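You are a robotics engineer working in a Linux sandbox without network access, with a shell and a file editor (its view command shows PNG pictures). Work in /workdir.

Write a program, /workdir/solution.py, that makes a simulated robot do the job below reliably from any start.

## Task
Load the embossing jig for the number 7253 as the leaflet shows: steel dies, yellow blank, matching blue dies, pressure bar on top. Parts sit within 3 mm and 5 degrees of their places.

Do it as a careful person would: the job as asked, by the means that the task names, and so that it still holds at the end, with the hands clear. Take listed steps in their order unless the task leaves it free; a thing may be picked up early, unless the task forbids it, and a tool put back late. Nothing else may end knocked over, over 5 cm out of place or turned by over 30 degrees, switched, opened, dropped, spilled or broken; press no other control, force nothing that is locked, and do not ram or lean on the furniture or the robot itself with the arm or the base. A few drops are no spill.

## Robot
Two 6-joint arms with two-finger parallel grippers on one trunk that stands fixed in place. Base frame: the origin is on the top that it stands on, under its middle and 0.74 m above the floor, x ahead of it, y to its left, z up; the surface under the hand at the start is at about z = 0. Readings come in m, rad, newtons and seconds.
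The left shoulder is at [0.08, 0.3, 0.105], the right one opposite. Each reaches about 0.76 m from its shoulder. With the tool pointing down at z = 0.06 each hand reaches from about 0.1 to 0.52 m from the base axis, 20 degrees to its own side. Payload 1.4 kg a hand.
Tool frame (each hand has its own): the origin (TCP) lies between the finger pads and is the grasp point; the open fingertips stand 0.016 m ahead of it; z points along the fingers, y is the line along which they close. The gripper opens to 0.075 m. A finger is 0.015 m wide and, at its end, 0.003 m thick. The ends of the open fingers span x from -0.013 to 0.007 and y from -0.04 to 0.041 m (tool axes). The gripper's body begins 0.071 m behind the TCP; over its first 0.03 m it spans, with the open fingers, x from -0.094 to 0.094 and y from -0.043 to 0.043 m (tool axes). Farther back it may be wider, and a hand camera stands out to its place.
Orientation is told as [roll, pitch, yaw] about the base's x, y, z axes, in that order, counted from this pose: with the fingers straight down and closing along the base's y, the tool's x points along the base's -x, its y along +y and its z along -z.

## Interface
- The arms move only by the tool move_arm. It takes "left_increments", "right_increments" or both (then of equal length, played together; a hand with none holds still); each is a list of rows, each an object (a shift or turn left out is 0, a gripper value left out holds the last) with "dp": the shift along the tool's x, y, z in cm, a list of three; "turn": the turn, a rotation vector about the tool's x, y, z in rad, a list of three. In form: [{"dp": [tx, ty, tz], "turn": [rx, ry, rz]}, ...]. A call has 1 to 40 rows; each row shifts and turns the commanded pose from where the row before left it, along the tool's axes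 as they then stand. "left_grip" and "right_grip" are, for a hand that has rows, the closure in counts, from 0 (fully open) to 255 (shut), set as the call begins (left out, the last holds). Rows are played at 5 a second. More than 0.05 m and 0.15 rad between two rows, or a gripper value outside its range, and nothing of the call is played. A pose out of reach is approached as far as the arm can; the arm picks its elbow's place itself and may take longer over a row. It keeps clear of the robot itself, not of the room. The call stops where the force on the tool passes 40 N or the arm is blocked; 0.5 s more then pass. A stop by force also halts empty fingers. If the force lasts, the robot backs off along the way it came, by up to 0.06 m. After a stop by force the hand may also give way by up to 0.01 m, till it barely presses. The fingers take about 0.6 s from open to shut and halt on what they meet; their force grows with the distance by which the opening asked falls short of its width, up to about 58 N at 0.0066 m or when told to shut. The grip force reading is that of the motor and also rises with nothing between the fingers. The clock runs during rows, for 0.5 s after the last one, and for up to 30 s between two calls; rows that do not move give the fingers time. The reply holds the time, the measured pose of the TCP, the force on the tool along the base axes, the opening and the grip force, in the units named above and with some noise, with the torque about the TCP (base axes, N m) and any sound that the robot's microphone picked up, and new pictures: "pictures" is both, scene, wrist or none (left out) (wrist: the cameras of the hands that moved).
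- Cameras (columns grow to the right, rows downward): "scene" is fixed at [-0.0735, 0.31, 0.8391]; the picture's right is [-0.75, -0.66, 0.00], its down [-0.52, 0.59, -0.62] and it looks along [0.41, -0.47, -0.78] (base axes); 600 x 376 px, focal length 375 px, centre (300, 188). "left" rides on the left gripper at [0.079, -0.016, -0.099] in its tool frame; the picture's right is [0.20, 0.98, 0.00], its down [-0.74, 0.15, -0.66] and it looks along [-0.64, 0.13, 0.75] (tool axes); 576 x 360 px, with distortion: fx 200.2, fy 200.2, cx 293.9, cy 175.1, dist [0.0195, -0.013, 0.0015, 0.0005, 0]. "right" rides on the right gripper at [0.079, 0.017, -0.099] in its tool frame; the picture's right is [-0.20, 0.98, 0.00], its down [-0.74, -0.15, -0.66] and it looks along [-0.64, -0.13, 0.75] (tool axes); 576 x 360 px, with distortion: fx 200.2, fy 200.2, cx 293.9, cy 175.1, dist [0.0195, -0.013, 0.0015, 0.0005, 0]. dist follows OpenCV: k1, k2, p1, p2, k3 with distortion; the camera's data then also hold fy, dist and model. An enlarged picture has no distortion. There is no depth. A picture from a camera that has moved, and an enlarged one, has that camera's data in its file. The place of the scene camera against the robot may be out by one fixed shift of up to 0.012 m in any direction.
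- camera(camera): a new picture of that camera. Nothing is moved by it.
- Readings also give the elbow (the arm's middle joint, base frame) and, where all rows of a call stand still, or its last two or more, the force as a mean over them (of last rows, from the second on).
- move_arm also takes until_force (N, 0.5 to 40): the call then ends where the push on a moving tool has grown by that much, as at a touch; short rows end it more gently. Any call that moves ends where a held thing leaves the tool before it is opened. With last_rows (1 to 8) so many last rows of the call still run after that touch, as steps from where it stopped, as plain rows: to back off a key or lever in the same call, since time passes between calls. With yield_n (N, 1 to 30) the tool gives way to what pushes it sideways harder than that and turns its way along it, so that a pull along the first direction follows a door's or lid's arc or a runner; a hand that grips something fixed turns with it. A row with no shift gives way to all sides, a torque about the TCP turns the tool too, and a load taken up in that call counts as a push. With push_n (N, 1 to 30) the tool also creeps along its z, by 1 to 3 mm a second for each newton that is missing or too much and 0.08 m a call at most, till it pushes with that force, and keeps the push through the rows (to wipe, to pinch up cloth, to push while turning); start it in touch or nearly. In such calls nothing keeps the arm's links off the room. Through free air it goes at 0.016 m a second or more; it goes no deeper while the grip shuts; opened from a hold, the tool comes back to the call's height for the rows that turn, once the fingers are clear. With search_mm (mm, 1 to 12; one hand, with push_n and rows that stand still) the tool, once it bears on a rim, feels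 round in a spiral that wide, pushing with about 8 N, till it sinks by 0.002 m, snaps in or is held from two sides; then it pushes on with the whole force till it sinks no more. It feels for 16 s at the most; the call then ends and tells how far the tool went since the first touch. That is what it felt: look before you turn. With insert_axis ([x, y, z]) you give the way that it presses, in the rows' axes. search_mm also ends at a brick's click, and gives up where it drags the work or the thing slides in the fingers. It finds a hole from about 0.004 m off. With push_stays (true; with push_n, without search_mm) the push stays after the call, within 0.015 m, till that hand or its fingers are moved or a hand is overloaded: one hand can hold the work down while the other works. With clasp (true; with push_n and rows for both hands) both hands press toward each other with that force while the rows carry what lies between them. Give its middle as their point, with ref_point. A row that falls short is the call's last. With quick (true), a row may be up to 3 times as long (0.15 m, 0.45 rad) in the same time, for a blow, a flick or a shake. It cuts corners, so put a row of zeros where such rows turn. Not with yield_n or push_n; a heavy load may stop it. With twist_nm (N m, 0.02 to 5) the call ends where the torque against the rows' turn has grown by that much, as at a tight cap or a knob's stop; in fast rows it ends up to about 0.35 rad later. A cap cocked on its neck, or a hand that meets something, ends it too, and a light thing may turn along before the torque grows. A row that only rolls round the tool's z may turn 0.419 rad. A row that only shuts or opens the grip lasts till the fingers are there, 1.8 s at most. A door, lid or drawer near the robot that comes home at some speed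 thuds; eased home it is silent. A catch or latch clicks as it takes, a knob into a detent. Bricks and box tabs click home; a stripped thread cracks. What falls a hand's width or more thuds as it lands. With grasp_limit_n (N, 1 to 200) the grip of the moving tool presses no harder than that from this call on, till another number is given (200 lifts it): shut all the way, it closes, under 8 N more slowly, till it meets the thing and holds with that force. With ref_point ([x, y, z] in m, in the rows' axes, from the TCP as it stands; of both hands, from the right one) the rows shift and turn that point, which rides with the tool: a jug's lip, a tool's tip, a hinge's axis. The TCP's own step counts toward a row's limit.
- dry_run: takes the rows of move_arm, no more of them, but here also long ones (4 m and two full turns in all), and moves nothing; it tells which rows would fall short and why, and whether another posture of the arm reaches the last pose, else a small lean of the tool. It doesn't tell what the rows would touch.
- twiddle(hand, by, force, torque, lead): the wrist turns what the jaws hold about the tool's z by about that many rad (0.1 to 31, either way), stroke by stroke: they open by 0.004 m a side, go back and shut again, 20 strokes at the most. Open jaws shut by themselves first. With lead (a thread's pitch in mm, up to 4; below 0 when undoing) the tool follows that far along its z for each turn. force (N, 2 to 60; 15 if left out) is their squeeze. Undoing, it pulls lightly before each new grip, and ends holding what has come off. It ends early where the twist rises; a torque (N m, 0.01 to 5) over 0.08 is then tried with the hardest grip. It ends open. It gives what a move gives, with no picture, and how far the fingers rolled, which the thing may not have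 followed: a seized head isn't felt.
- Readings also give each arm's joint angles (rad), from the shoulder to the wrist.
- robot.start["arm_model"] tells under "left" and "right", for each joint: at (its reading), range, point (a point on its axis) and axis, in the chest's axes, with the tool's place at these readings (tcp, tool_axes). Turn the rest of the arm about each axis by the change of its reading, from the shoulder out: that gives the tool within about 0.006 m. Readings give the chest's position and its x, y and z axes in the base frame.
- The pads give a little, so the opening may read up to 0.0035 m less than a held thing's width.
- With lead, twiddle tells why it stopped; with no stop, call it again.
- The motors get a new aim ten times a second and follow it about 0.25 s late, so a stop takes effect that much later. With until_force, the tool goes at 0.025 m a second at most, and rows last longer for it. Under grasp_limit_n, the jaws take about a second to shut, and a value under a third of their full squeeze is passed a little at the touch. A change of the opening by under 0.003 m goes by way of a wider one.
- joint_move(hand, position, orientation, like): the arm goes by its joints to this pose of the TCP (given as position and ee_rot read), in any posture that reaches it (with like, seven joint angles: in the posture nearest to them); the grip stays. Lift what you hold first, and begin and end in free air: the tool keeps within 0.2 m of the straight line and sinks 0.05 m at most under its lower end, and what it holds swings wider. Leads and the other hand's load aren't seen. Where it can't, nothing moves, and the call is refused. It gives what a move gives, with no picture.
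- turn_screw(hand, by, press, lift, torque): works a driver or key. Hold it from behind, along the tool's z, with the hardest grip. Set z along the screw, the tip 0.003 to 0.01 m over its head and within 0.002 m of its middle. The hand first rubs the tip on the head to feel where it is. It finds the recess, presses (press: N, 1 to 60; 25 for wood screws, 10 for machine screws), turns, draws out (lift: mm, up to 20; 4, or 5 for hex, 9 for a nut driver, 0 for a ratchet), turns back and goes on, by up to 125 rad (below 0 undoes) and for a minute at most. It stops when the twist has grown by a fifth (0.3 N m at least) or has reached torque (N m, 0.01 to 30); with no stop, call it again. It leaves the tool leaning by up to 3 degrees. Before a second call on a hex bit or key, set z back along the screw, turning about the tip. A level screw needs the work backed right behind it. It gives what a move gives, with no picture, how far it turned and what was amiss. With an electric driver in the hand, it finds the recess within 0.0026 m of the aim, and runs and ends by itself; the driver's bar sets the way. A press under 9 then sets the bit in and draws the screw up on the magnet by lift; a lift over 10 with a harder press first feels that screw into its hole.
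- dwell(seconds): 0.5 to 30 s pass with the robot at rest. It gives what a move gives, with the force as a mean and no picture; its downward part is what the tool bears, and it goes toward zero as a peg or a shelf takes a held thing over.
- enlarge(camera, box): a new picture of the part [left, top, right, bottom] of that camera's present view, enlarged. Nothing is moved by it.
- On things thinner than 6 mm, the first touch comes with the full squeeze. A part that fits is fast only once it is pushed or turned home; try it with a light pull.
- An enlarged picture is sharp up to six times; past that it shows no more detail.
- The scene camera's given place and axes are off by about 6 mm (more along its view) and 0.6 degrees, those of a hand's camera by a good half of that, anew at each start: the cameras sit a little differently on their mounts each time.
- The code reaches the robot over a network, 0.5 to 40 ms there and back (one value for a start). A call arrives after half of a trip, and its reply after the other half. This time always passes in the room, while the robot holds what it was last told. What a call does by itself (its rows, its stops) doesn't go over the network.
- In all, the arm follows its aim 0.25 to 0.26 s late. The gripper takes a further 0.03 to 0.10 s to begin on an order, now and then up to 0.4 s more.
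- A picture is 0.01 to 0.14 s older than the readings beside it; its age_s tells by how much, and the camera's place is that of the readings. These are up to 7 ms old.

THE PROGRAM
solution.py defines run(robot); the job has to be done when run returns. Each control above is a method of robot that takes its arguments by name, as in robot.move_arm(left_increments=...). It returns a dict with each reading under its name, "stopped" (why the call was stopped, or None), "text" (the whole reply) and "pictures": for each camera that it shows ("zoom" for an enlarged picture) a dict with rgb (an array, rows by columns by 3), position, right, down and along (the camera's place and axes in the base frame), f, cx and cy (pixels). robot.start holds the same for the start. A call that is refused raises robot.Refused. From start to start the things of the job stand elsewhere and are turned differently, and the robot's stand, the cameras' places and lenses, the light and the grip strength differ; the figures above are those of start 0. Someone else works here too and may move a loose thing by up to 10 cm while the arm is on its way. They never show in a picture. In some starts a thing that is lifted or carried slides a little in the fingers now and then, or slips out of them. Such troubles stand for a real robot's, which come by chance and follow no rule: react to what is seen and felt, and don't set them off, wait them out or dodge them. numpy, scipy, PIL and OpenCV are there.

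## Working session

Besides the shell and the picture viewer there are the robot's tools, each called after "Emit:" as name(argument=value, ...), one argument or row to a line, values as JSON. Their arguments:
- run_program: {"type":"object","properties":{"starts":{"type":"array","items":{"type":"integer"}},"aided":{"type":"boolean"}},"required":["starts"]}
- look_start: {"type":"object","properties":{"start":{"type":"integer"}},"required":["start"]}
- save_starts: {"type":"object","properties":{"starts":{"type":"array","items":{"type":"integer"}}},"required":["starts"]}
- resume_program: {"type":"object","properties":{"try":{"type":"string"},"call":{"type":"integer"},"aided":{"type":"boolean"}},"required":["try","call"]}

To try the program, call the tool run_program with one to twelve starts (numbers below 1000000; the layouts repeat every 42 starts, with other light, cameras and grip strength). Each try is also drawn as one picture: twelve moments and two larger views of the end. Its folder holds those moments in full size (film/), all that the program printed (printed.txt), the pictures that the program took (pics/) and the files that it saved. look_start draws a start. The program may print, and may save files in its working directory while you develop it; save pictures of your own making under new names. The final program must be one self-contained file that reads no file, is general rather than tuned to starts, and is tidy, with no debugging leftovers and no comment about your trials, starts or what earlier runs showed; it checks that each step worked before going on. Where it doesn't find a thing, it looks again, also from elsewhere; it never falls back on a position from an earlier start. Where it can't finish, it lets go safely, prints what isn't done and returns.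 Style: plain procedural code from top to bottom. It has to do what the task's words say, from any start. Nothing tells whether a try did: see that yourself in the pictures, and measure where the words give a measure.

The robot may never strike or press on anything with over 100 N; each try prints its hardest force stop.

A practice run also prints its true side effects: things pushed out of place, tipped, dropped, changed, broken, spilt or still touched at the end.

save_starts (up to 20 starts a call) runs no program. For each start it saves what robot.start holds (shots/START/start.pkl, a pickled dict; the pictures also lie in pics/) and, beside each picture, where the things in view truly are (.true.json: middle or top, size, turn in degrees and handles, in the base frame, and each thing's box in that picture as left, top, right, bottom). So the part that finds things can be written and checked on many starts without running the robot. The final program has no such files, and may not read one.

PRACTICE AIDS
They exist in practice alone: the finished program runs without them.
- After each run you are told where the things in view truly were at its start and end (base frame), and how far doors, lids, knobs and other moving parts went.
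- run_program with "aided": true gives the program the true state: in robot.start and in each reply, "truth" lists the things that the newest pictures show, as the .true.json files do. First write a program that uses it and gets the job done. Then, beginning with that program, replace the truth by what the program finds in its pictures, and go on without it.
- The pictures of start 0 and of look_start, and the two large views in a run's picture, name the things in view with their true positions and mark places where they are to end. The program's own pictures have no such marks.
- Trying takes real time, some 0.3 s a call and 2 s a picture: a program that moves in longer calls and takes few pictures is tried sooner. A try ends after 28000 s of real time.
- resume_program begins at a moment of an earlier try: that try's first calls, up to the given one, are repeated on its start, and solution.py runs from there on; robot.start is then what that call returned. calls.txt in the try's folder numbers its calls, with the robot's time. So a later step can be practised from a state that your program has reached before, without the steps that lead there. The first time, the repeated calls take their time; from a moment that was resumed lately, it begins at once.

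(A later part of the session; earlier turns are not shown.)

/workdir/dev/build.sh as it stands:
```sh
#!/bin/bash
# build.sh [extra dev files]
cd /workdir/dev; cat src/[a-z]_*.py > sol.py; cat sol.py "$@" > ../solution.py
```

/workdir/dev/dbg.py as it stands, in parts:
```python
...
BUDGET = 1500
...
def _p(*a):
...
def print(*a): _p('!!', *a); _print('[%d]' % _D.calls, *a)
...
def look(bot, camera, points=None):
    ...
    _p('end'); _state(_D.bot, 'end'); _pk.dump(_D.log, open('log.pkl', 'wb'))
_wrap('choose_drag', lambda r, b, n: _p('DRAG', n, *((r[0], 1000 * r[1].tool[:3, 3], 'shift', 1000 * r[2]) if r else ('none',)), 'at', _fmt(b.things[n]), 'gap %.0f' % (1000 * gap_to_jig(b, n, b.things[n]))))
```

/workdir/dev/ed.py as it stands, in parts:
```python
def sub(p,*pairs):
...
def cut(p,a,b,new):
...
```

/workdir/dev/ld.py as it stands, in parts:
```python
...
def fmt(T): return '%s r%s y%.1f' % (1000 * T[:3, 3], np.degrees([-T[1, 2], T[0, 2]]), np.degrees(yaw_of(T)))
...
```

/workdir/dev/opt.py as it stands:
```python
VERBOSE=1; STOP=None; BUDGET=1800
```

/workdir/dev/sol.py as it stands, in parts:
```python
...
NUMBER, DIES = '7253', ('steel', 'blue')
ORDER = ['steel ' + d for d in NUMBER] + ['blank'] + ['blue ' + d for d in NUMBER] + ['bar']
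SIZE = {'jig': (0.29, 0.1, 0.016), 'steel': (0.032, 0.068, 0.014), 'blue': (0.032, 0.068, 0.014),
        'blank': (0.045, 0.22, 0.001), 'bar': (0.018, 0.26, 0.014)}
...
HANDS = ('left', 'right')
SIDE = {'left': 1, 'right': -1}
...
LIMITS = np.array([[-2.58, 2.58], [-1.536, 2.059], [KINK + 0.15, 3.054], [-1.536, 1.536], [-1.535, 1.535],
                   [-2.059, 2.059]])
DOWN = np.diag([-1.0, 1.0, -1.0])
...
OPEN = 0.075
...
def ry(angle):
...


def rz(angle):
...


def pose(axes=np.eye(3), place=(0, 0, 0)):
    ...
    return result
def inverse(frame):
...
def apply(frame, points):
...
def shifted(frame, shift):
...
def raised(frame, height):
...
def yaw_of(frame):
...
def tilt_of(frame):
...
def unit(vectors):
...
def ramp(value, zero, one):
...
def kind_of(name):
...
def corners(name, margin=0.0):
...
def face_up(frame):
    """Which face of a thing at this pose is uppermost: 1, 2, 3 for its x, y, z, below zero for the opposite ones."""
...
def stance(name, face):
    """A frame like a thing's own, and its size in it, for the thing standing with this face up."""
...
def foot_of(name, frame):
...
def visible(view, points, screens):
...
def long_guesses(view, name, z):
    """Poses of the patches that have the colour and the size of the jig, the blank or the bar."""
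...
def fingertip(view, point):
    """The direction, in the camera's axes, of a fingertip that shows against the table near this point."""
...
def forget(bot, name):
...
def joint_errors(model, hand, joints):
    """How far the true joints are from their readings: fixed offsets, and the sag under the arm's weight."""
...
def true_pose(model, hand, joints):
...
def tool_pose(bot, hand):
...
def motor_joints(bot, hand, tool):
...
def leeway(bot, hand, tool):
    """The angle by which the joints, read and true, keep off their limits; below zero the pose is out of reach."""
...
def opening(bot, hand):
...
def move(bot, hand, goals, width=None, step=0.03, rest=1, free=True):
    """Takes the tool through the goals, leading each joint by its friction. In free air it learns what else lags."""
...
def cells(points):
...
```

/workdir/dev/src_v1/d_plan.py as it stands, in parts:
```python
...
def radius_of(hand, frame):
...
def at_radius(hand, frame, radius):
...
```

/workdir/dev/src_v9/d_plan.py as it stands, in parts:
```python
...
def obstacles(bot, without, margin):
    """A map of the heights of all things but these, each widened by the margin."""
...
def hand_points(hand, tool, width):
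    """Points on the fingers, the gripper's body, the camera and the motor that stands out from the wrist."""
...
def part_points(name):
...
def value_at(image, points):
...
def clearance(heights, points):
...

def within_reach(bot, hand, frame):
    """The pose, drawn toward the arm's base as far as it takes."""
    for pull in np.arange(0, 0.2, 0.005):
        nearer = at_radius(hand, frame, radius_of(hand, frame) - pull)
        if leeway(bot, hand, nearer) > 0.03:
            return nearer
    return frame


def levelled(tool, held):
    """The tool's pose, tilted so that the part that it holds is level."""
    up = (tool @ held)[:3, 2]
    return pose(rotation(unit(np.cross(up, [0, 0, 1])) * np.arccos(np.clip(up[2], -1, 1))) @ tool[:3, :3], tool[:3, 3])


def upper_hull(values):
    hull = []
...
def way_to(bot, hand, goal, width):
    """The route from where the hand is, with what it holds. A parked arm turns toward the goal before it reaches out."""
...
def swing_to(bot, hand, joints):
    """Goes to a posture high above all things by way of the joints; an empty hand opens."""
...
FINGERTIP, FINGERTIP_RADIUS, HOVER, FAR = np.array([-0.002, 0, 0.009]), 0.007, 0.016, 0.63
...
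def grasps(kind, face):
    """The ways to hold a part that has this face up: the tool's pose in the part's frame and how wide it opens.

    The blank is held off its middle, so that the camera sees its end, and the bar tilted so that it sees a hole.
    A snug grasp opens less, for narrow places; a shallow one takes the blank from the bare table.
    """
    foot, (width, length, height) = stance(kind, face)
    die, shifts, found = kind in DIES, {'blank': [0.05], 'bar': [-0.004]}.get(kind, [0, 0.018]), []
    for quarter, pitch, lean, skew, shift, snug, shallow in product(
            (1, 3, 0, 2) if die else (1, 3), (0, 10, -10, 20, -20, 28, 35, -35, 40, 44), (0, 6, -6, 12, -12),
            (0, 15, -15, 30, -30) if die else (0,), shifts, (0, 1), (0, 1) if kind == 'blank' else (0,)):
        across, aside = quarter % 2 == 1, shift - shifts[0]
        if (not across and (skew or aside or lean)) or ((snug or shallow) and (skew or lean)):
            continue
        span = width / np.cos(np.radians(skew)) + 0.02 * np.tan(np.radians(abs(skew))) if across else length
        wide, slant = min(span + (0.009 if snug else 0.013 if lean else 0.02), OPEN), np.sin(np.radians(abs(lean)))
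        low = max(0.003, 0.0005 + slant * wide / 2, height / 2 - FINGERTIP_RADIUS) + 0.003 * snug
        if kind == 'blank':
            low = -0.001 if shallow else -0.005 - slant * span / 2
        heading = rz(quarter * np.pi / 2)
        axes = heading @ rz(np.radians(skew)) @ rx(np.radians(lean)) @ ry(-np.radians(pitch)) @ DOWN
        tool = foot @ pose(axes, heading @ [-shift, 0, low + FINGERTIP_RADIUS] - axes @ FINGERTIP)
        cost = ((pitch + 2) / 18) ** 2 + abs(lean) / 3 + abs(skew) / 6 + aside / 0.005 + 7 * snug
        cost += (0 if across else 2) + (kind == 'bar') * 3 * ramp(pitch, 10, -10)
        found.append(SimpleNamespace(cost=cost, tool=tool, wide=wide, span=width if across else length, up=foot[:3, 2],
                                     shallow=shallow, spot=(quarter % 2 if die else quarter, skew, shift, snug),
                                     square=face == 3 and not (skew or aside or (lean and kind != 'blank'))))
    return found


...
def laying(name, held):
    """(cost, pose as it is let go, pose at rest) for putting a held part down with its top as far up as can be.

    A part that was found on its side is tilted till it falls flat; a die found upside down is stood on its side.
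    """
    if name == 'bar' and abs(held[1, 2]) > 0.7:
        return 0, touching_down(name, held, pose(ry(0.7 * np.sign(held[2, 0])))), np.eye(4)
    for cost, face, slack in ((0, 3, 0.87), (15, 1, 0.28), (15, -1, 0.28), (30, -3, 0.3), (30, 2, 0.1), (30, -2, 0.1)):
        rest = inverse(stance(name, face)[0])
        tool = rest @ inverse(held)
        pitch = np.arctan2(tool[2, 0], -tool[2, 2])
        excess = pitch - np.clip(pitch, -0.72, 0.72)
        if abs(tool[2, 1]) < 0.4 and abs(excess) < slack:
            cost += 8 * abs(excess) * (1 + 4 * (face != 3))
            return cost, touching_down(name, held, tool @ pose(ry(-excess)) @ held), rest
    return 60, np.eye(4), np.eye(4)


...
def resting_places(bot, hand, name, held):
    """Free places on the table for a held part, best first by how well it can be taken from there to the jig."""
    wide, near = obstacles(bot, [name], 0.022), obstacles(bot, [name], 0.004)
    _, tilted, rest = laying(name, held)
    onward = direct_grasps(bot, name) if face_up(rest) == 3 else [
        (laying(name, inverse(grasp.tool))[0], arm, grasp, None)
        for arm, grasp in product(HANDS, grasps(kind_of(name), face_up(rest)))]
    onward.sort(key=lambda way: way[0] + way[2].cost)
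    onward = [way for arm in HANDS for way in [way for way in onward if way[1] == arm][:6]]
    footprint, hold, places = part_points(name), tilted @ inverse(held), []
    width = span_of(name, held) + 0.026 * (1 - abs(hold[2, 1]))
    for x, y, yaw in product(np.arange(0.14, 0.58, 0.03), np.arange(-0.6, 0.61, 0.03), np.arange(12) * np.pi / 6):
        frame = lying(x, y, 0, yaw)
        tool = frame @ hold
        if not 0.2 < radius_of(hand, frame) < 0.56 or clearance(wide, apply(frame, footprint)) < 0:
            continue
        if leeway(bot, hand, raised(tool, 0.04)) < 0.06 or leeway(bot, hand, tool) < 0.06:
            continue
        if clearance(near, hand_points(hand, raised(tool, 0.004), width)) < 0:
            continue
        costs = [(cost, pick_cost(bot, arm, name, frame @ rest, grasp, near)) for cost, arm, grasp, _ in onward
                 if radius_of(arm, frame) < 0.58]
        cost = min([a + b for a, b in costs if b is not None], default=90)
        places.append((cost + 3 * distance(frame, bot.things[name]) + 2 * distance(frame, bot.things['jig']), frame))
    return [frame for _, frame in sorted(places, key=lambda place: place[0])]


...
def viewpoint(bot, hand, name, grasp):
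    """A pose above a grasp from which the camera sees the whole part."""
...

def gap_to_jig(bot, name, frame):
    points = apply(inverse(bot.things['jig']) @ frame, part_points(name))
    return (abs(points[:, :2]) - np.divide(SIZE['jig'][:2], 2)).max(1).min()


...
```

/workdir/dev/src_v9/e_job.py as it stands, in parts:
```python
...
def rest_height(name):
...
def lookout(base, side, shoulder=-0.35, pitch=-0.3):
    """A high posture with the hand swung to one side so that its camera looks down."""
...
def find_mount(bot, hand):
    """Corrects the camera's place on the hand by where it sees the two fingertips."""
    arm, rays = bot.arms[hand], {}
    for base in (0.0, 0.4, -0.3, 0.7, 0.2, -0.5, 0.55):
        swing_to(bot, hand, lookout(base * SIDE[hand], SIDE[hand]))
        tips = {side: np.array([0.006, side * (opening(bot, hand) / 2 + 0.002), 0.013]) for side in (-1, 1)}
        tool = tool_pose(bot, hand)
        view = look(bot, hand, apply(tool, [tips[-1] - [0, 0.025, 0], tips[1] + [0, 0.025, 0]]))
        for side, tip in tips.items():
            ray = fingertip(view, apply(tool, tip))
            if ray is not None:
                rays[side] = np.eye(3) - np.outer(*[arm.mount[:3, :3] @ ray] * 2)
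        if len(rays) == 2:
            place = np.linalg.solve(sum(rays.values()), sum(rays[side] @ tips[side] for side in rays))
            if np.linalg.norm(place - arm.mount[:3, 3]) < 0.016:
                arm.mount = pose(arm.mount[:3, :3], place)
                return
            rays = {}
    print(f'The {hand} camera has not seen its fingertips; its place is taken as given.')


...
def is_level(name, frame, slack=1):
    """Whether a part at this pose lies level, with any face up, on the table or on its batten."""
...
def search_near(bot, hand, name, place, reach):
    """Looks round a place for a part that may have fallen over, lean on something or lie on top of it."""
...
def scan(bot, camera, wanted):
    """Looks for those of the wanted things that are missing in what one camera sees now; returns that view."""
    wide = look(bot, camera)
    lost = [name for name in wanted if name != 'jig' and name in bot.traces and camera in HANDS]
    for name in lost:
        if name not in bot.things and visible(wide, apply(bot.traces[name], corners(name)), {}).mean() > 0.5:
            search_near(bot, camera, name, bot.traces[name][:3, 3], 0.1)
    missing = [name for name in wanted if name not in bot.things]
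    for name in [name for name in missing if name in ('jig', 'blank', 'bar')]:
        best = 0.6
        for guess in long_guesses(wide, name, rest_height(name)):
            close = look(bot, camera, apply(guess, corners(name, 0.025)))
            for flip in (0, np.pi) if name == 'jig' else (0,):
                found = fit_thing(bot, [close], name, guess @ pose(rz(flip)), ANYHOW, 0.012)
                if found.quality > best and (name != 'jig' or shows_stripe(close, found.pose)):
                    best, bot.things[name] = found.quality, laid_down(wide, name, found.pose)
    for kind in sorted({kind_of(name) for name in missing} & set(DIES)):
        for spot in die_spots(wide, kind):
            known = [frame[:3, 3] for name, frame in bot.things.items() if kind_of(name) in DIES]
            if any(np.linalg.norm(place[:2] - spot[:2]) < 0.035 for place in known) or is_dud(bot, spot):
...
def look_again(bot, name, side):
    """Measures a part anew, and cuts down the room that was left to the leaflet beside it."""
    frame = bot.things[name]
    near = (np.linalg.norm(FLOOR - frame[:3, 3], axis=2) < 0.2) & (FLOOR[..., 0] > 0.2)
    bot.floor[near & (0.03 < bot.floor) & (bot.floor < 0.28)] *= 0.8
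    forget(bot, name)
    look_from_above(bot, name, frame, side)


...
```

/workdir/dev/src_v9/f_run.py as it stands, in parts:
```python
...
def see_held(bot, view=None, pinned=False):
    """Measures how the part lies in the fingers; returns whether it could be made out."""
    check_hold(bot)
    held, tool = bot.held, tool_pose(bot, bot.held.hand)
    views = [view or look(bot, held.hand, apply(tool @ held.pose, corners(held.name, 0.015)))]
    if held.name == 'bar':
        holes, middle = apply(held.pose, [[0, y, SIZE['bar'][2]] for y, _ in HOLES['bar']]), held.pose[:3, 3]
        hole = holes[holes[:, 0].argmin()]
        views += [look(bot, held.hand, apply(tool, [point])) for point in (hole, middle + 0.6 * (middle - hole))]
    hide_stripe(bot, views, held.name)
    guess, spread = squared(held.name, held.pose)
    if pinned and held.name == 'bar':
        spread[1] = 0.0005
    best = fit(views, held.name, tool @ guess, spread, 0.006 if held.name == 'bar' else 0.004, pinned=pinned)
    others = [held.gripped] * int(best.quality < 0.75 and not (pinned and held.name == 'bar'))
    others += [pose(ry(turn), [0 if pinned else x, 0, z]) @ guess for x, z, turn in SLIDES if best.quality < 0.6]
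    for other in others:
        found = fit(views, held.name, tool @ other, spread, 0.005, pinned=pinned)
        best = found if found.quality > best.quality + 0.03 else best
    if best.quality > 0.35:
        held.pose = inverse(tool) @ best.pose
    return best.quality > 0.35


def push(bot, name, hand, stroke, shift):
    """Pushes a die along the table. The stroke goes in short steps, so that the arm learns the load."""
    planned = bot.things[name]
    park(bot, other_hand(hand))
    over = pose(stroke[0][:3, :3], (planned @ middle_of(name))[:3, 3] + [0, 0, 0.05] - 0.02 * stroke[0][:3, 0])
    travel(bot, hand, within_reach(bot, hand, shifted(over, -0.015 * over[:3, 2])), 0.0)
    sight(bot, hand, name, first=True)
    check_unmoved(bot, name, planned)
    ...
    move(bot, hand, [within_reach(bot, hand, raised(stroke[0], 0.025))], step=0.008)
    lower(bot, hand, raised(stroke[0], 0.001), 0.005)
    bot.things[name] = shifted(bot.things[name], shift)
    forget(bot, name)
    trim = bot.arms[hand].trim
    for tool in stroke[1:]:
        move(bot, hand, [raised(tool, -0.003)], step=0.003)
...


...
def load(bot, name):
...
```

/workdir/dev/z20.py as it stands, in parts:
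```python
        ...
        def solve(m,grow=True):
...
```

View /workdir/dev/o1.png

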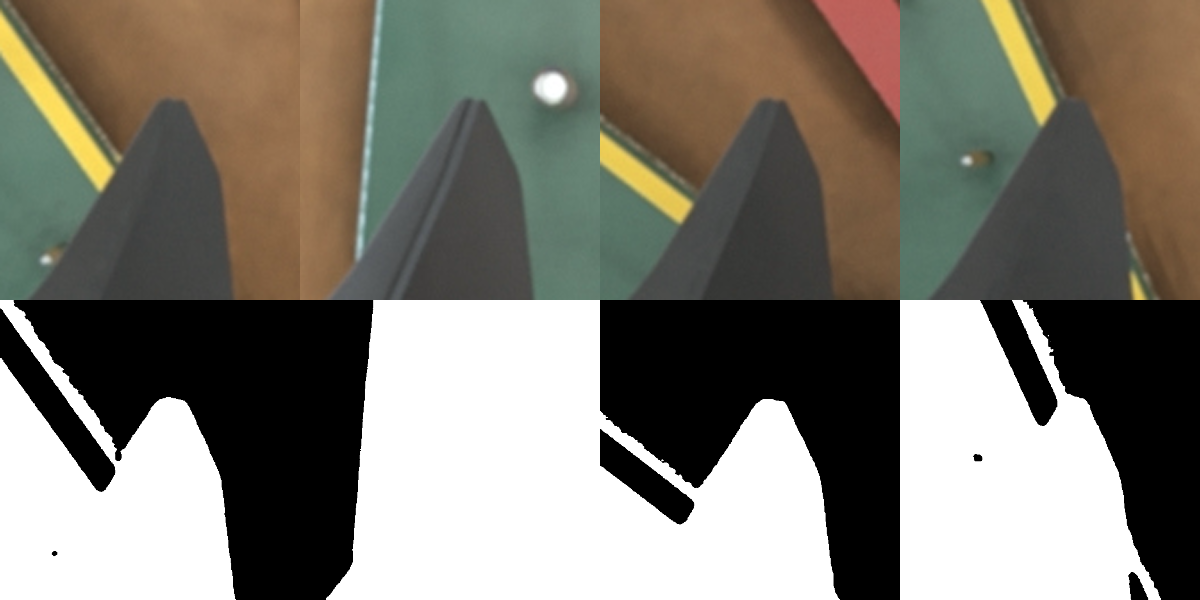

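```bash
cd /workdir/dev; python - <<'E'
from ed import *
cut('src/d_plan.py','def within_reach(','def levelled(','''def within_reach(bot, hand, frame):
    """The pose, drawn toward the arm's base as far as it takes, or else turned till the joints keep off their ends."""
    for pull in np.arange(0, np.clip(radius_of(hand, frame) - 0.15, 0.005, 0.2), 0.005):
        nearer = at_radius(hand, frame, radius_of(hand, frame) - pull)
        if leeway(bot, hand, nearer) > 0.03:
            return nearer
    allowed = frame
    for _ in range(6):
        joints = motor_joints(bot, hand, pose(allowed[:3, :3], frame[:3, 3]))
        errors = joint_errors(bot.model, hand, joints)
        joints = np.clip(joints, LIMITS[:, 0] + np.maximum(-errors, 0.035), LIMITS[:, 1] - np.maximum(errors, 0.035))
        allowed = true_pose(bot.model, hand, joints)
    return allowed


''')
sub('src/d_plan.py',
"""        low = max(0.003, 0.0005 + slant * wide / 2, height / 2 - FINGERTIP_RADIUS) + 0.003 * snug
""","""        low = height - 0.011 if kind == 'bar' else height / 2 - FINGERTIP_RADIUS
        low = max(0.003, 0.0005 + slant * wide / 2, low) + 0.003 * snug
""",
"pose(ry(0.7 * np.sign(held[2, 0])))","pose(ry(0.75 * np.sign(held[2, 0])))",
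"wide, near = obstacles(bot, [name], 0.022), obstacles(bot, [name], 0.004)",
"wide, near = obstacles(bot, [name], 0.045 if name == 'bar' else 0.022), obstacles(bot, [name], 0.004)")
cut('src/d_plan.py','def gap_to_jig(',None,'''def is_wedged(bot, name):
    """Whether the blank or the bar leans on something or lies so near the jig that no finger gets down beside it."""
    frame = bot.things[name]
    points = apply(frame, part_points(name))
    gap = (abs(apply(inverse(bot.things['jig']), points)[:, :2]) - np.divide(SIZE['jig'][:2], 2)).max(1).min()
    return (kind_of(name) not in DIES and points[:, 2].min() < 0.008
            and (abs(foot_of(name, frame)[2, 0]) > 0.25 or (is_level(name, frame, 2) and gap < 0.012)))


def ways_out(bot, name, heights):
    """Shifts that take a part into the open, and downhill if it leans; the best come first."""
    foot, points = foot_of(name, bot.things[name]), apply(bot.things[name], part_points(name))
    wide, free, shifts = obstacles(bot, [name], 0.025), points[value_at(heights, points) == 0], []
    for angle, length in product(yaw_of(foot) + np.arange(16) * np.pi / 8, np.arange(0.02, 0.24, 0.015)):
        shift = length * rz(angle)[:, 0]
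        met = sum(np.count_nonzero(value_at(heights, free + s * shift)) for s in np.linspace(0, 1, 9))
        cramped = np.sqrt(np.mean(value_at(wide, points + shift) > 0))
        uphill = tilt_of(foot) * ramp(shift @ unit(foot[:3, 2] * [1, 1, 0]), 0.03, 0)
        shifts.append((20 * length + met / 10 + 8 * cramped + 10 * uphill, shift))
    return [shift for _, shift in sorted(shifts, key=lambda entry: entry[0])]


def choose_drag(bot, name):
    """(hand, press, shift) to draw the blank or the bar into the open, or None; a press is like a grasp."""
    frame, heights = bot.things[name], obstacles(bot, [name], 0.004)
    foot, (width, _, height) = foot_of(name, frame), stance(name, face_up(frame))[1]
    for shift, along, pitch, hand, heading in product(
            ways_out(bot, name, heights)[:20], (0, 0.04, -0.04, 0.08, -0.08), (0.2, 0.6, -0.2),
            sorted(HANDS, key=lambda hand: radius_of(hand, frame)), (1, -1)):
        axes = rz(yaw_of(foot) + heading * np.pi / 2) @ ry(-pitch) @ DOWN
        touch = apply(foot, [-width * np.clip(foot[2, 0], -0.25, 0.25), along, height])
        tool = pose(axes, touch + [0, 0, FINGERTIP_RADIUS] - axes @ FINGERTIP)
        if all(leeway(bot, hand, stop) > 0.05 and clearance(heights, hand_points(hand, stop, 0)) > -height / 2
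               for stop in (raised(tool, 0.03), tool, shifted(tool, shift))):
            press = SimpleNamespace(tool=inverse(frame) @ tool, wide=OPEN)
            if way_to(bot, hand, viewpoint(bot, hand, name, press), OPEN):
                return hand, press, shift
    return None


''')
cut('src/e_job.py','''    arm, rays = bot.arms[hand], {}''','''    print(f'The {hand} camera has not''','''    arm, rays = bot.arms[hand], {-1: [], 1: []}
    for base in (0.0, 0.4, -0.3, 0.7, 1.0, 1.3, 1.6, 0.85, 0.55, 0.2, -0.15, -0.5):
        swing_to(bot, hand, lookout(base * SIDE[hand], SIDE[hand]))
        tips = {side: np.array([0.006, side * (opening(bot, hand) / 2 + 0.002), 0.013]) for side in (-1, 1)}
        tool = tool_pose(bot, hand)
        view = look(bot, hand, apply(tool, [tips[-1] - [0, 0.025, 0], tips[1] + [0, 0.025, 0]]))
        for side, tip in tips.items():
            ray = fingertip(view, apply(tool, tip))
            if ray is not None:
                rays[side].append(np.eye(3) - np.outer(*[arm.mount[:3, :3] @ ray] * 2))
        for one, other in product(rays[-1], rays[1]):
            place = np.linalg.solve(one + other, one @ tips[-1] + other @ tips[1])
            if np.linalg.norm(one @ (place - tips[-1])) < 0.001 and np.linalg.norm(place - arm.mount[:3, 3]) < 0.018:
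                arm.mount = pose(arm.mount[:3, :3], place)
                return
''')
sub('src/e_job.py',
"""        if name not in bot.things and visible(wide, apply(bot.traces[name], corners(name)), {}).mean() > 0.5:
""","""        below = apply(bot.traces[name], corners(name)) * [1, 1, 0] + [0, 0, 0.02]
        if name not in bot.things and visible(wide, below, {}).mean() > 0.5:
""",
"""        best = 0.6
        for guess in long_guesses(wide, name, rest_height(name)):
            close = look""","""        best, guesses = 0.6, long_guesses(wide, name, rest_height(name))
        for guess in guesses if name in lost else []:
            search_near(bot, camera, name, guess[:3, 3], 0.03)
        for guess in guesses if name not in bot.things else []:
            close = look""")
sub('src/f_run.py',
"""    if best.quality > 0.35:
        held.pose""","""    if best.quality > 0.35:
        along = best.pose[:3, 1]
        if along @ best.error[:3, :3] @ along > 0.004 ** 2 and held.name == 'bar':
            best.pose = shifted(best.pose, along * (along @ (tool @ held.pose - best.pose)[:3, 3]))
        held.pose""",
'''returns whether it could be made out."""''','''returns whether it could be made out.

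    Where the fingers hide the bar's end and hole, it is taken not to have slid along its length.
    """''',
"""    bot.things[name] = shifted(bot.things[name], shift)
    forget(bot, name)
    move(bot, hand, [shifted(raised(tool_pose(bot, hand), -0.008), shift)], step=0.004, free=False)
""","""    pressed = raised(tool_pose(bot, hand), -0.024 if name == 'bar' else -0.008 - 0.012 * abs(bot.things[name][2, 0]))
    bot.things[name] = shifted(bot.things[name], shift)
    forget(bot, name)
    move(bot, hand, [pressed, shifted(pressed, shift)], step=0.004, free=False)
""",
"""        frame = bot.things[name]
        wedged = kind_of(name) not in DIES and foot_of(name, frame)[2, 3] < 0.008 and gap_to_jig(bot, name, frame) < 0.012
        stroke = choose_drag(bot, name) if wedged and is_level(name, frame, 2) and goes % 3 < 2 else None
""","""        stroke = choose_drag(bot, name) if is_wedged(bot, name) and goes % 3 < 2 else None
""")
sub('dbg.py',", 'gap %.0f' % (1000 * gap_to_jig(b, n, b.things[n]))))","))")
E
tail -c 300 src/d_plan.py | cat -A | tail -5; head -3 src/e_job.py; ./build.sh dbg.py opt.py; cat > z36.py <<'E'
from ld import *
import time
for s,n in ((44,'blank'),(48,'blank'),(53,'blank'),(55,'blank'),(56,'blank'),(64,'bar')):
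    d,c=pickle.load(open(f'st_{s}.pkl','rb')); bot=SimpleNamespace(**d)
    if n not in bot.things: print(s,'lost',fmt(bot.traces[n])); continue
    print(s,c, fmt(bot.things[n]), is_wedged(bot,n), 'jig', fmt(bot.things['jig']))
    t=time.time(); r=choose_drag(bot,n); print('   ',r and (r[0], fmt(bot.things[n]@r[1].tool), 1000*r[2]), time.time()-t)
d,c=pickle.load(open('st_62.pkl','rb')); bot=SimpleNamespace(**d)
T=tool_pose(bot,'right')
for dz in (0.007,0.028,0.07):
    W=within_reach(bot,'right',raised(T,dz)); print(fmt(W), leeway(bot,'right',W))
E
python z36.py
```

```text
            if way_to(bot, hand, viewpoint(bot, hand, name, press), OPEN):$
                return hand, press, shift$
    return None$
$
$
# ---------------------------------------------------------------- looking round

ON_TABLE = [0.03, 0.03, 0.008, 0.02, 0.02, 0.3]
44 922 [421.7   3.1  -1.3] r[ 0.1 -0.8] y-0.6 True jig [346.8 -31.3   4.6] r[0.2 0.2] y-90.4
    ('right', '[421.1  -0.8  15.1] r[-11.7   0.1] y-90.7', array([ 24.3, -60.3,   0. ])) 0.07103157043457031
48 845 [384.1 -61.7  -1.5] r[-0.  0.] y57.2 True jig [271.6 -85.1   6.4] r[-0.   0.5] y154.1
    ('right', '[387.3 -63.7  14.9] r[-6.2 -9.6] y-32.8', array([-54.1,  78.1,   0. ])) 0.07090401649475098
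53 lost [503.8 178.7   4.4] r[22.  24.8] y137.4
55 669 [414.7  50.5   9.6] r[-0.4 28.4] y-0.0 True jig [351.2 -30.1   6.2] r[-0.7  0.3] y-90.1
    ('left', '[425.   54.2  20.3] r[11.4 -0. ] y90.0', array([ 32.3, -13.4,   0. ])) 0.06459426879882812
56 891 [418.4  78.3   9.2] r[  2.4 -24.2] y5.6 True jig [346.1 -30.    4.8] r[0.2 0.4] y-89.6
    ('left', '[411.4  41.2  20.7] r[11.3  1.1] y95.6', array([  2. , -19.9,   0. ])) 0.07110309600830078
64 lost [271.   -2.1   9.8] r[ -1.4 -57.3] y-12.8
[ 184.3 -272.5  115. ] r[  2.2 -15.2] y154.0 0.03499999999999992
[ 185.3 -272.4  135.9] r[ 1.5 -4.9] y154.8 0.0349999999999997
[ 185.8 -272.4  178.5] r[ 0.3 12.9] y154.2 0.0349999999999997
```

```bash
cd /workdir/dev; cat > z43.py <<'E'
from ld import *
ims=[]
for s,n in ((44,'blank'),(48,'blank'),(53,'blank'),(55,'blank'),(56,'blank'),(64,'bar')):
    d,c=pickle.load(open(f'st_{s}.pkl','rb')); bot=SimpleNamespace(**d)
    if n not in bot.things: bot.things[n]=bot.traces[n]
    H=obstacles(bot,[n],0.004); im=np.dstack([np.clip(H*4000,0,255).astype(np.uint8)]*3)
    r=choose_drag(bot,n); print(s,is_wedged(bot,n),r and (r[0],1000*r[2]))
    for sh,col in ((0,(0,255,255)),(r[2] if r else 0,(0,0,255))):
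        cv2.polylines(im,[cv2.convexHull(cells(apply(bot.things[n],corners(n))+sh))],True,col,1)
    ims.append(cv2.resize(im[130:380,70:220].transpose(1,0,2)[::-1,::-1],None,fx=2,fy=2,interpolation=cv2.INTER_NEAREST))
cv2.imwrite('o1.png',np.vstack([np.hstack(ims[:3]),np.hstack(ims[3:])]))
E
python z43.py
```

```text
44 True ('right', array([ 24.3, -60.3,   0. ]))
48 True ('right', array([-54.1,  78.1,   0. ]))
53 True ('left', array([31.7, 14.7,  0. ]))
55 True ('left', array([ 32.3, -13.4,   0. ]))
56 True ('left', array([  2. , -19.9,   0. ]))
64 False ('right', array([-18.3,   8.1,   0. ]))
```

View /workdir/dev/o1.png

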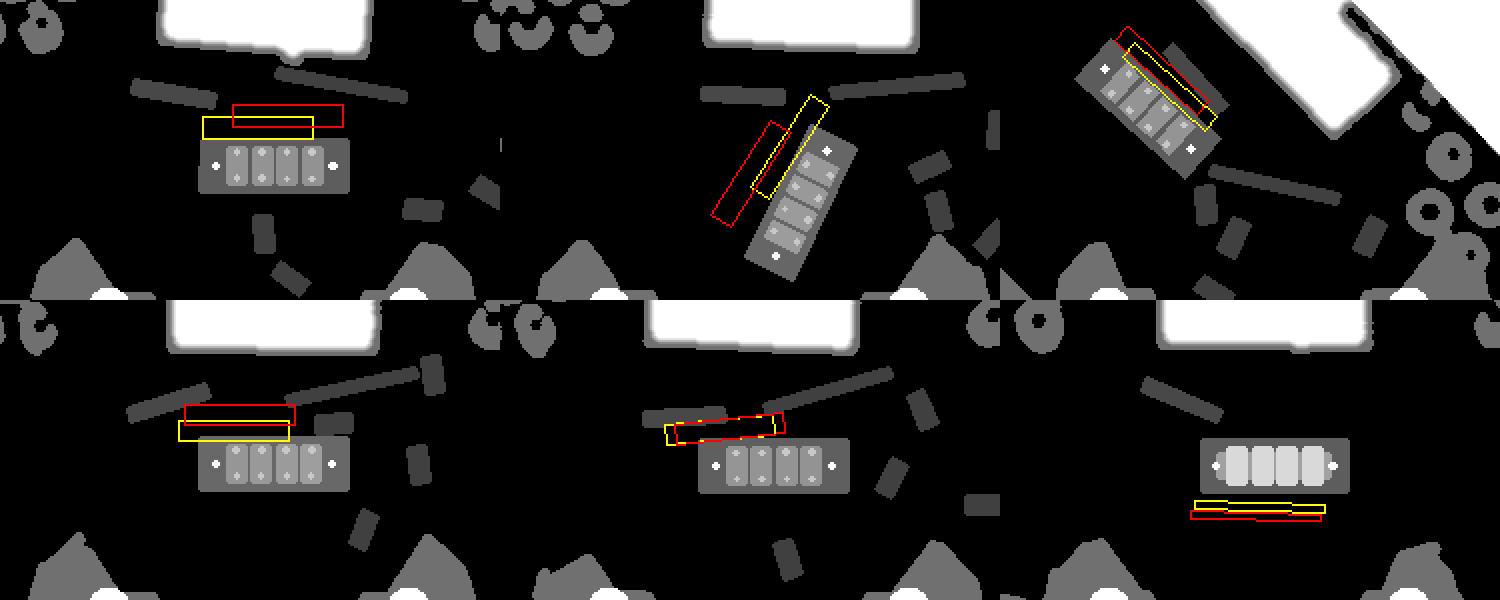

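```bash
cd /workdir/dev; python - <<'E'
from ed import *
cut('src/d_plan.py','def ways_out(','def choose_drag(','''def ways_out(bot, name):
    """Shifts that take a part off other things, to where the fingers have room beside it; the best come first."""
    foot, points = foot_of(name, bot.things[name]), apply(bot.things[name], part_points(name))
    heights, wide, shifts = obstacles(bot, [name], 0), obstacles(bot, [name], 0.014), []
    free, aside = points[value_at(heights, points) == 0], SIZE[name][0] / 2 + 0.01
    spots = [apply(foot, [(-aside, y, 0), (aside, y, 0)]) for y in ((0.05, -0.05) if name == 'blank' else (0,))]
    for angle, length in product(yaw_of(foot) + np.arange(32) * np.pi / 16, np.arange(0.025, 0.24, 0.015)):
        shift = length * rz(angle)[:, 0]
        met = sum(np.count_nonzero(value_at(heights, free + s * shift)) for s in np.linspace(0, 1, 9))
        covered, near = (np.sqrt(np.mean(value_at(image, points + shift) > 0)) for image in (heights, wide))
        cramped = all(value_at(wide, spot + shift).any() for spot in spots)
        far = ramp(min(radius_of(hand, shifted(foot, shift)) for hand in HANDS), 0.5, 0.6)
        shifts.append((15 * length + met / 20 + 12 * covered + 3 * near + 6 * cramped + 3 * far, shift))
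    return [shift for _, shift in sorted(shifts, key=lambda entry: entry[0])]


''')
sub('src/d_plan.py','ways_out(bot, name, heights)[:20]','ways_out(bot, name)[:40]')
E
./build.sh dbg.py opt.py; python z43.py
```

```text
44 True ('right', array([ 30.1, -46. ,   0. ]))
48 True ('right', array([13.5, 21. ,  0. ]))
53 True ('left', array([153.4, 112. ,   0. ]))
55 True ('left', array([ 33.2, -22.3,   0. ]))
56 True ('right', array([  23. , -233.9,    0. ]))
64 False ('right', array([-25. ,   0.6,   0. ]))
```

View /workdir/dev/o1.png

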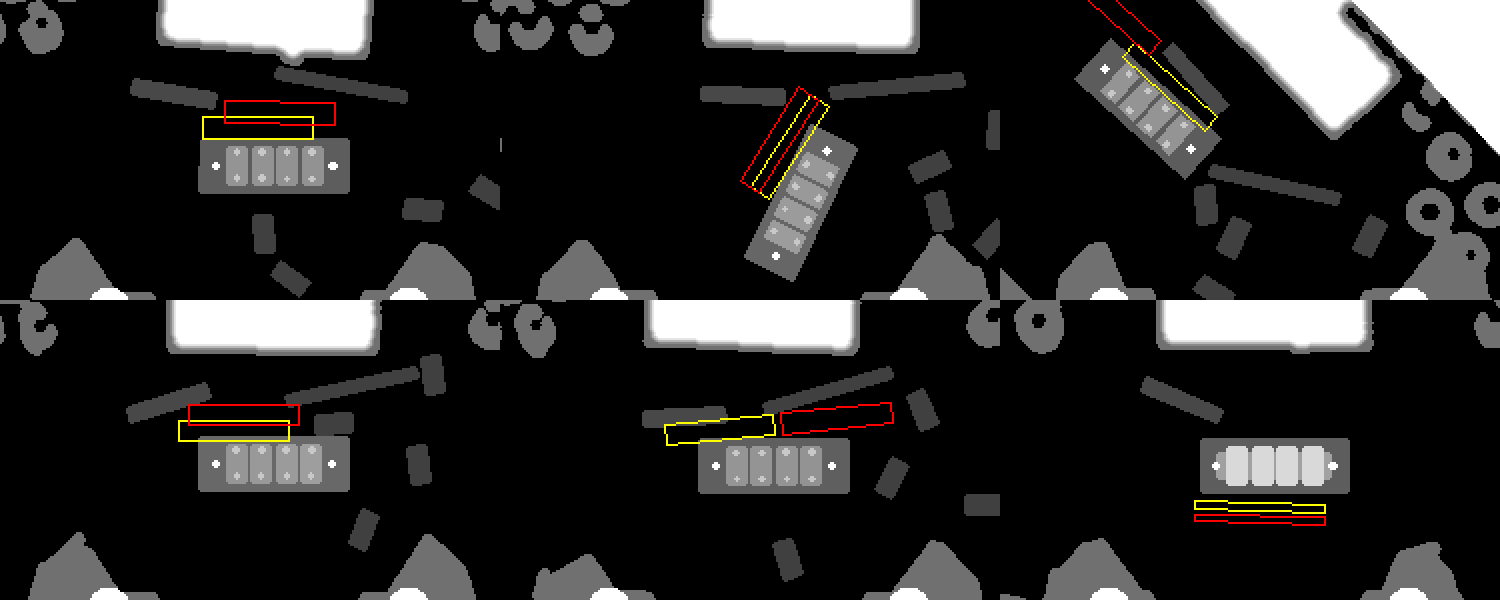

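```bash
cd /workdir/dev; cat > opt3.py <<'E'

VERBOSE=1; BUDGET=330
_run3 = run
def run(robot):
    global RESUME, STOP
    import glob
    S = {p: _pk.load(open(p, 'rb'))[0] for p in glob.glob('/workdir/dev/st_*.pkl')}
    RESUME = min(S, key=lambda p: abs(S[p]['reading']['time_s'] - robot.start['time_s']) + 1000 * np.linalg.norm(np.subtract(S[p]['reading']['right_position'], robot.start['right_position'])) + 1000 * np.linalg.norm(np.subtract(S[p]['reading']['left_position'], robot.start['left_position'])))
    STOP = ([n for n in ORDER if n not in S[RESUME]['loaded']] + [None])[1]
    _p('RESUME', RESUME, STOP)
    _run3(robot)
E
./build.sh dbg.py opt3.py; ls st_*; tail -n 2 ../runs/040_start55/calls.txt | cut -c1-100
```

```text
st_0.pkl
st_1.pkl
st_10.pkl
st_11.pkl
st_15.pkl
st_16.pkl
st_17.pkl
st_2.pkl
st_20.pkl
st_21.pkl
st_21b.pkl
st_3.pkl
st_4.pkl
st_44.pkl
st_48.pkl
st_5.pkl
st_53.pkl
st_55.pkl
st_56.pkl
st_61.pkl
st_62.pkl
st_63.pkl
st_64.pkl
st_7.pkl
668 750.8 s move_arm
669 756.5 s move_arm
```

Emit:
resume_program(
  try="040_start55",
  call=669,
  aided=true,
)

```text
start 55: the program ran to its end; ended at 1265 s after 331 calls; force stops 1, the hardest at 40 N; side effects: np blank is still touched; picture: runs/041_start55/film.png
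truly, at the start (base frame, m): embossing jig middle [0.345, -0.03, 0.036], turned -90.0 degrees; plate blank middle [0.47, 0.178, 0.019], turned -73.0 degrees; pressure bar middle [0.508, -0.186, 0.007], turned 102.0 degrees; steel die middle [0.385, 0.372, 0.008], turned -74.0 degrees; steel die middle [0.23, 0.312, 0.008], turned -103.0 degrees; steel die middle [0.187, -0.034, 0.008], turned 82.0 degrees; steel die middle [0.262, 0.23, 0.008], turned 101.0 degrees; nylon die middle [0.223, -0.206, 0.007], turned -110.0 degrees; nylon die middle [0.532, -0.35, 0.007], turned 97.0 degrees; nylon die middle [0.438, -0.143, 0.007], turned 4.0 degrees; nylon die middle [0.354, -0.317, 0.007], turned -82.0 degrees; wooden batten middle [0.47, 0.178, 0.009], turned -73.0 degrees; reflective tape roll middle [0.61, 0.43, 0.013], turned -180.0 degrees; reflective tape roll middle [0.62, -0.46, 0.013], turned 180.0 degrees; reflective tape roll middle [0.71, 0.38, 0.013], turned 180.0 degrees; reflective tape roll middle [0.62, 0.55, 0.013], turned -180.0 degrees
truly, at the end (base frame, m): embossing jig middle [0.345, -0.03, 0.036], turned -90.0 degrees; plate blank middle [0.345, -0.031, 0.08], turned -90.0 degrees; pressure bar middle [0.508, -0.186, 0.007], turned 102.0 degrees; steel die middle [0.345, 0.045, 0.029], turned -90.0 degrees; steel die middle [0.345, -0.005, 0.029], turned -90.0 degrees; steel die middle [0.345, -0.105, 0.029], turned -90.0 degrees; nylon die middle [0.223, -0.206, 0.007], turned -110.0 degrees; nylon die middle [0.532, -0.35, 0.007], turned 97.0 degrees; nylon die middle [0.354, -0.317, 0.007], turned -82.0 degrees; wooden batten middle [0.47, 0.178, 0.009], turned -72.0 degrees; embossing leaflet middle [0.663, -0.03, 0.133], turned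 -90.0 degrees
[722] The fingers have not got down beside the blank.
[781] The fingers have not got down beside the blank.
[823] The right arm was stopped: stopped in row 11 (right hand): the held thing left the tool; the commanded pose is now the measured one.
[824] The blank has slipped out of the fingers.
[831] The blank does not lie as expected.
[878] The blank does not lie as expected.
[899] The right arm was stopped: stopped in row 10 (right hand): the held thing left the tool; the commanded pose is now the measured one.
[900] The blank has slipped out of the fingers.
[926] The blank does not lie as expected.
[950] The blank does not lie as expected.
```

Emit:
resume_program(
  try="040_start62",
  call=596,
  aided=true,
)

```text
start 62: the program ran to its end; ended at 877 s after 93 calls; force stops 0; side effects: none; picture: runs/042_start62/film.png
truly, at the start (base frame, m): embossing jig middle [0.345, -0.03, 0.036], turned -90.0 degrees; plate blank middle [0.485, 0.13, 0.019], turned -90.0 degrees; pressure bar middle [0.465, -0.186, 0.007], turned -105.0 degrees; steel die middle [0.194, 0.012, 0.008], turned -78.0 degrees; steel die middle [0.297, 0.264, 0.008], turned 40.0 degrees; steel die middle [0.43, 0.117, 0.008], turned -172.0 degrees; steel die middle [0.224, 0.368, 0.008], turned -111.0 degrees; nylon die middle [0.181, -0.276, 0.007], turned -113.0 degrees; nylon die middle [0.321, -0.452, 0.007], turned 0.0 degrees; nylon die middle [0.203, -0.117, 0.007], turned -161.0 degrees; nylon die middle [0.34, -0.308, 0.007], turned -150.0 degrees; wooden batten middle [0.485, 0.13, 0.009], turned -90.0 degrees; reflective tape roll middle [0.61, 0.43, 0.013], turned -180.0 degrees; reflective tape roll middle [0.62, -0.46,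 0.013], turned 180.0 degrees; reflective tape roll middle [0.71, 0.38, 0.013], turned 180.0 degrees; reflective tape roll middle [0.62, 0.55, 0.013], turned -180.0 degrees
truly, at the end (base frame, m): embossing jig middle [0.345, -0.03, 0.036], turned -90.0 degrees; plate blank middle [0.346, -0.029, 0.037], turned -90.0 degrees; pressure bar middle [0.465, -0.186, 0.007], turned -105.0 degrees; steel die middle [0.345, 0.045, 0.029], turned -90.0 degrees; steel die middle [0.345, -0.005, 0.029], turned -90.0 degrees; steel die middle [0.345, -0.055, 0.029], turned -90.0 degrees; steel die middle [0.345, -0.105, 0.029], turned -90.0 degrees; nylon die middle [0.345, 0.045, 0.045], turned -90.0 degrees; nylon die middle [0.321, -0.452, 0.007], turned 0.0 degrees; nylon die middle [0.203, -0.117, 0.007], turned -161.0 degrees; wooden batten middle [0.485, 0.13, 0.009], turned -90.0 degrees; embossing leaflet middle [0.655, -0.024, 0.133], turned -96.0 degrees
[624] The left arm was stopped: stopped in row 2 (left hand): the held thing left the tool; the commanded pose is now the measured one.
[625] The blue 7 has slipped out of the fingers.
[636] The blue 7 does not lie where it was seen.
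[646] The blue 7 does not lie where it was seen.
```

Emit:
resume_program(
  try="040_start64",
  call=1049,
  aided=true,
)

```text
start 64: the program ran to its end; ended at 1889 s after 311 calls; force stops 0; side effects: none; picture: runs/043_start64/film.png
truly, at the start (base frame, m): embossing jig middle [0.345, -0.03, 0.036], turned -90.0 degrees; plate blank middle [0.475, 0.155, 0.019], turned -113.0 degrees; pressure bar middle [0.47, -0.178, 0.007], turned -105.0 degrees; steel die middle [0.16, 0.033, 0.008], turned 46.0 degrees; steel die middle [0.439, 0.357, 0.008], turned -159.0 degrees; steel die middle [0.165, 0.195, 0.008], turned -152.0 degrees; steel die middle [0.31, 0.268, 0.008], turned 50.0 degrees; nylon die middle [0.203, -0.062, 0.007], turned -119.0 degrees; nylon die middle [0.409, -0.419, 0.007], turned 76.0 degrees; nylon die middle [0.191, -0.318, 0.007], turned -165.0 degrees; nylon die middle [0.351, -0.293, 0.007], turned 123.0 degrees; wooden batten middle [0.475, 0.155, 0.009], turned -113.0 degrees; reflective tape roll middle [0.61, 0.43, 0.013], turned -180.0 degrees; reflective tape roll middle [0.62, -0.46, 0.013], turned 180.0 degrees; reflective tape roll middle [0.71, 0.38, 0.013], turned 180.0 degrees; reflective tape roll middle [0.62, 0.55, 0.013], turned -180.0 degrees
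truly, at the end (base frame, m): embossing jig middle [0.345, -0.03, 0.036], turned -90.0 degrees; plate blank middle [0.344, -0.031, 0.037], turned 90.0 degrees; pressure bar middle [0.282, -0.025, 0.009], turned -91.0 degrees; steel die middle [0.345, -0.005, 0.029], turned -90.0 degrees; steel die middle [0.345, -0.055, 0.029], turned -90.0 degrees; steel die middle [0.345, -0.105, 0.029], turned -90.0 degrees; nylon die middle [0.345, 0.045, 0.045], turned -90.0 degrees; nylon die middle [0.345, -0.005, 0.045], turned -90.0 degrees; nylon die middle [0.345, -0.055, 0.045], turned -90.0 degrees; nylon die middle [0.345, -0.105, 0.045], turned -90.0 degrees; printing screen middle [0.405, 0.69, 0.01], turned -87.0 degrees
[1058] The bar does not lie as expected.
[1085] The fingers have not got down beside the bar.
[1111] The fingers have not got down beside the bar.
[1167] The fingers have not got down beside the bar.
[1224] The fingers have not got down beside the bar.
[1227] The bar does not lie as expected.
[1268] The fingers have not got down beside the bar.
[1274] The bar does not lie as expected.
[1313] The fingers have not got down beside the bar.
[1335] The bar does not lie as expected.
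[1357] The fingers have not got down beside the bar.
[1360] Not done: bar.
```

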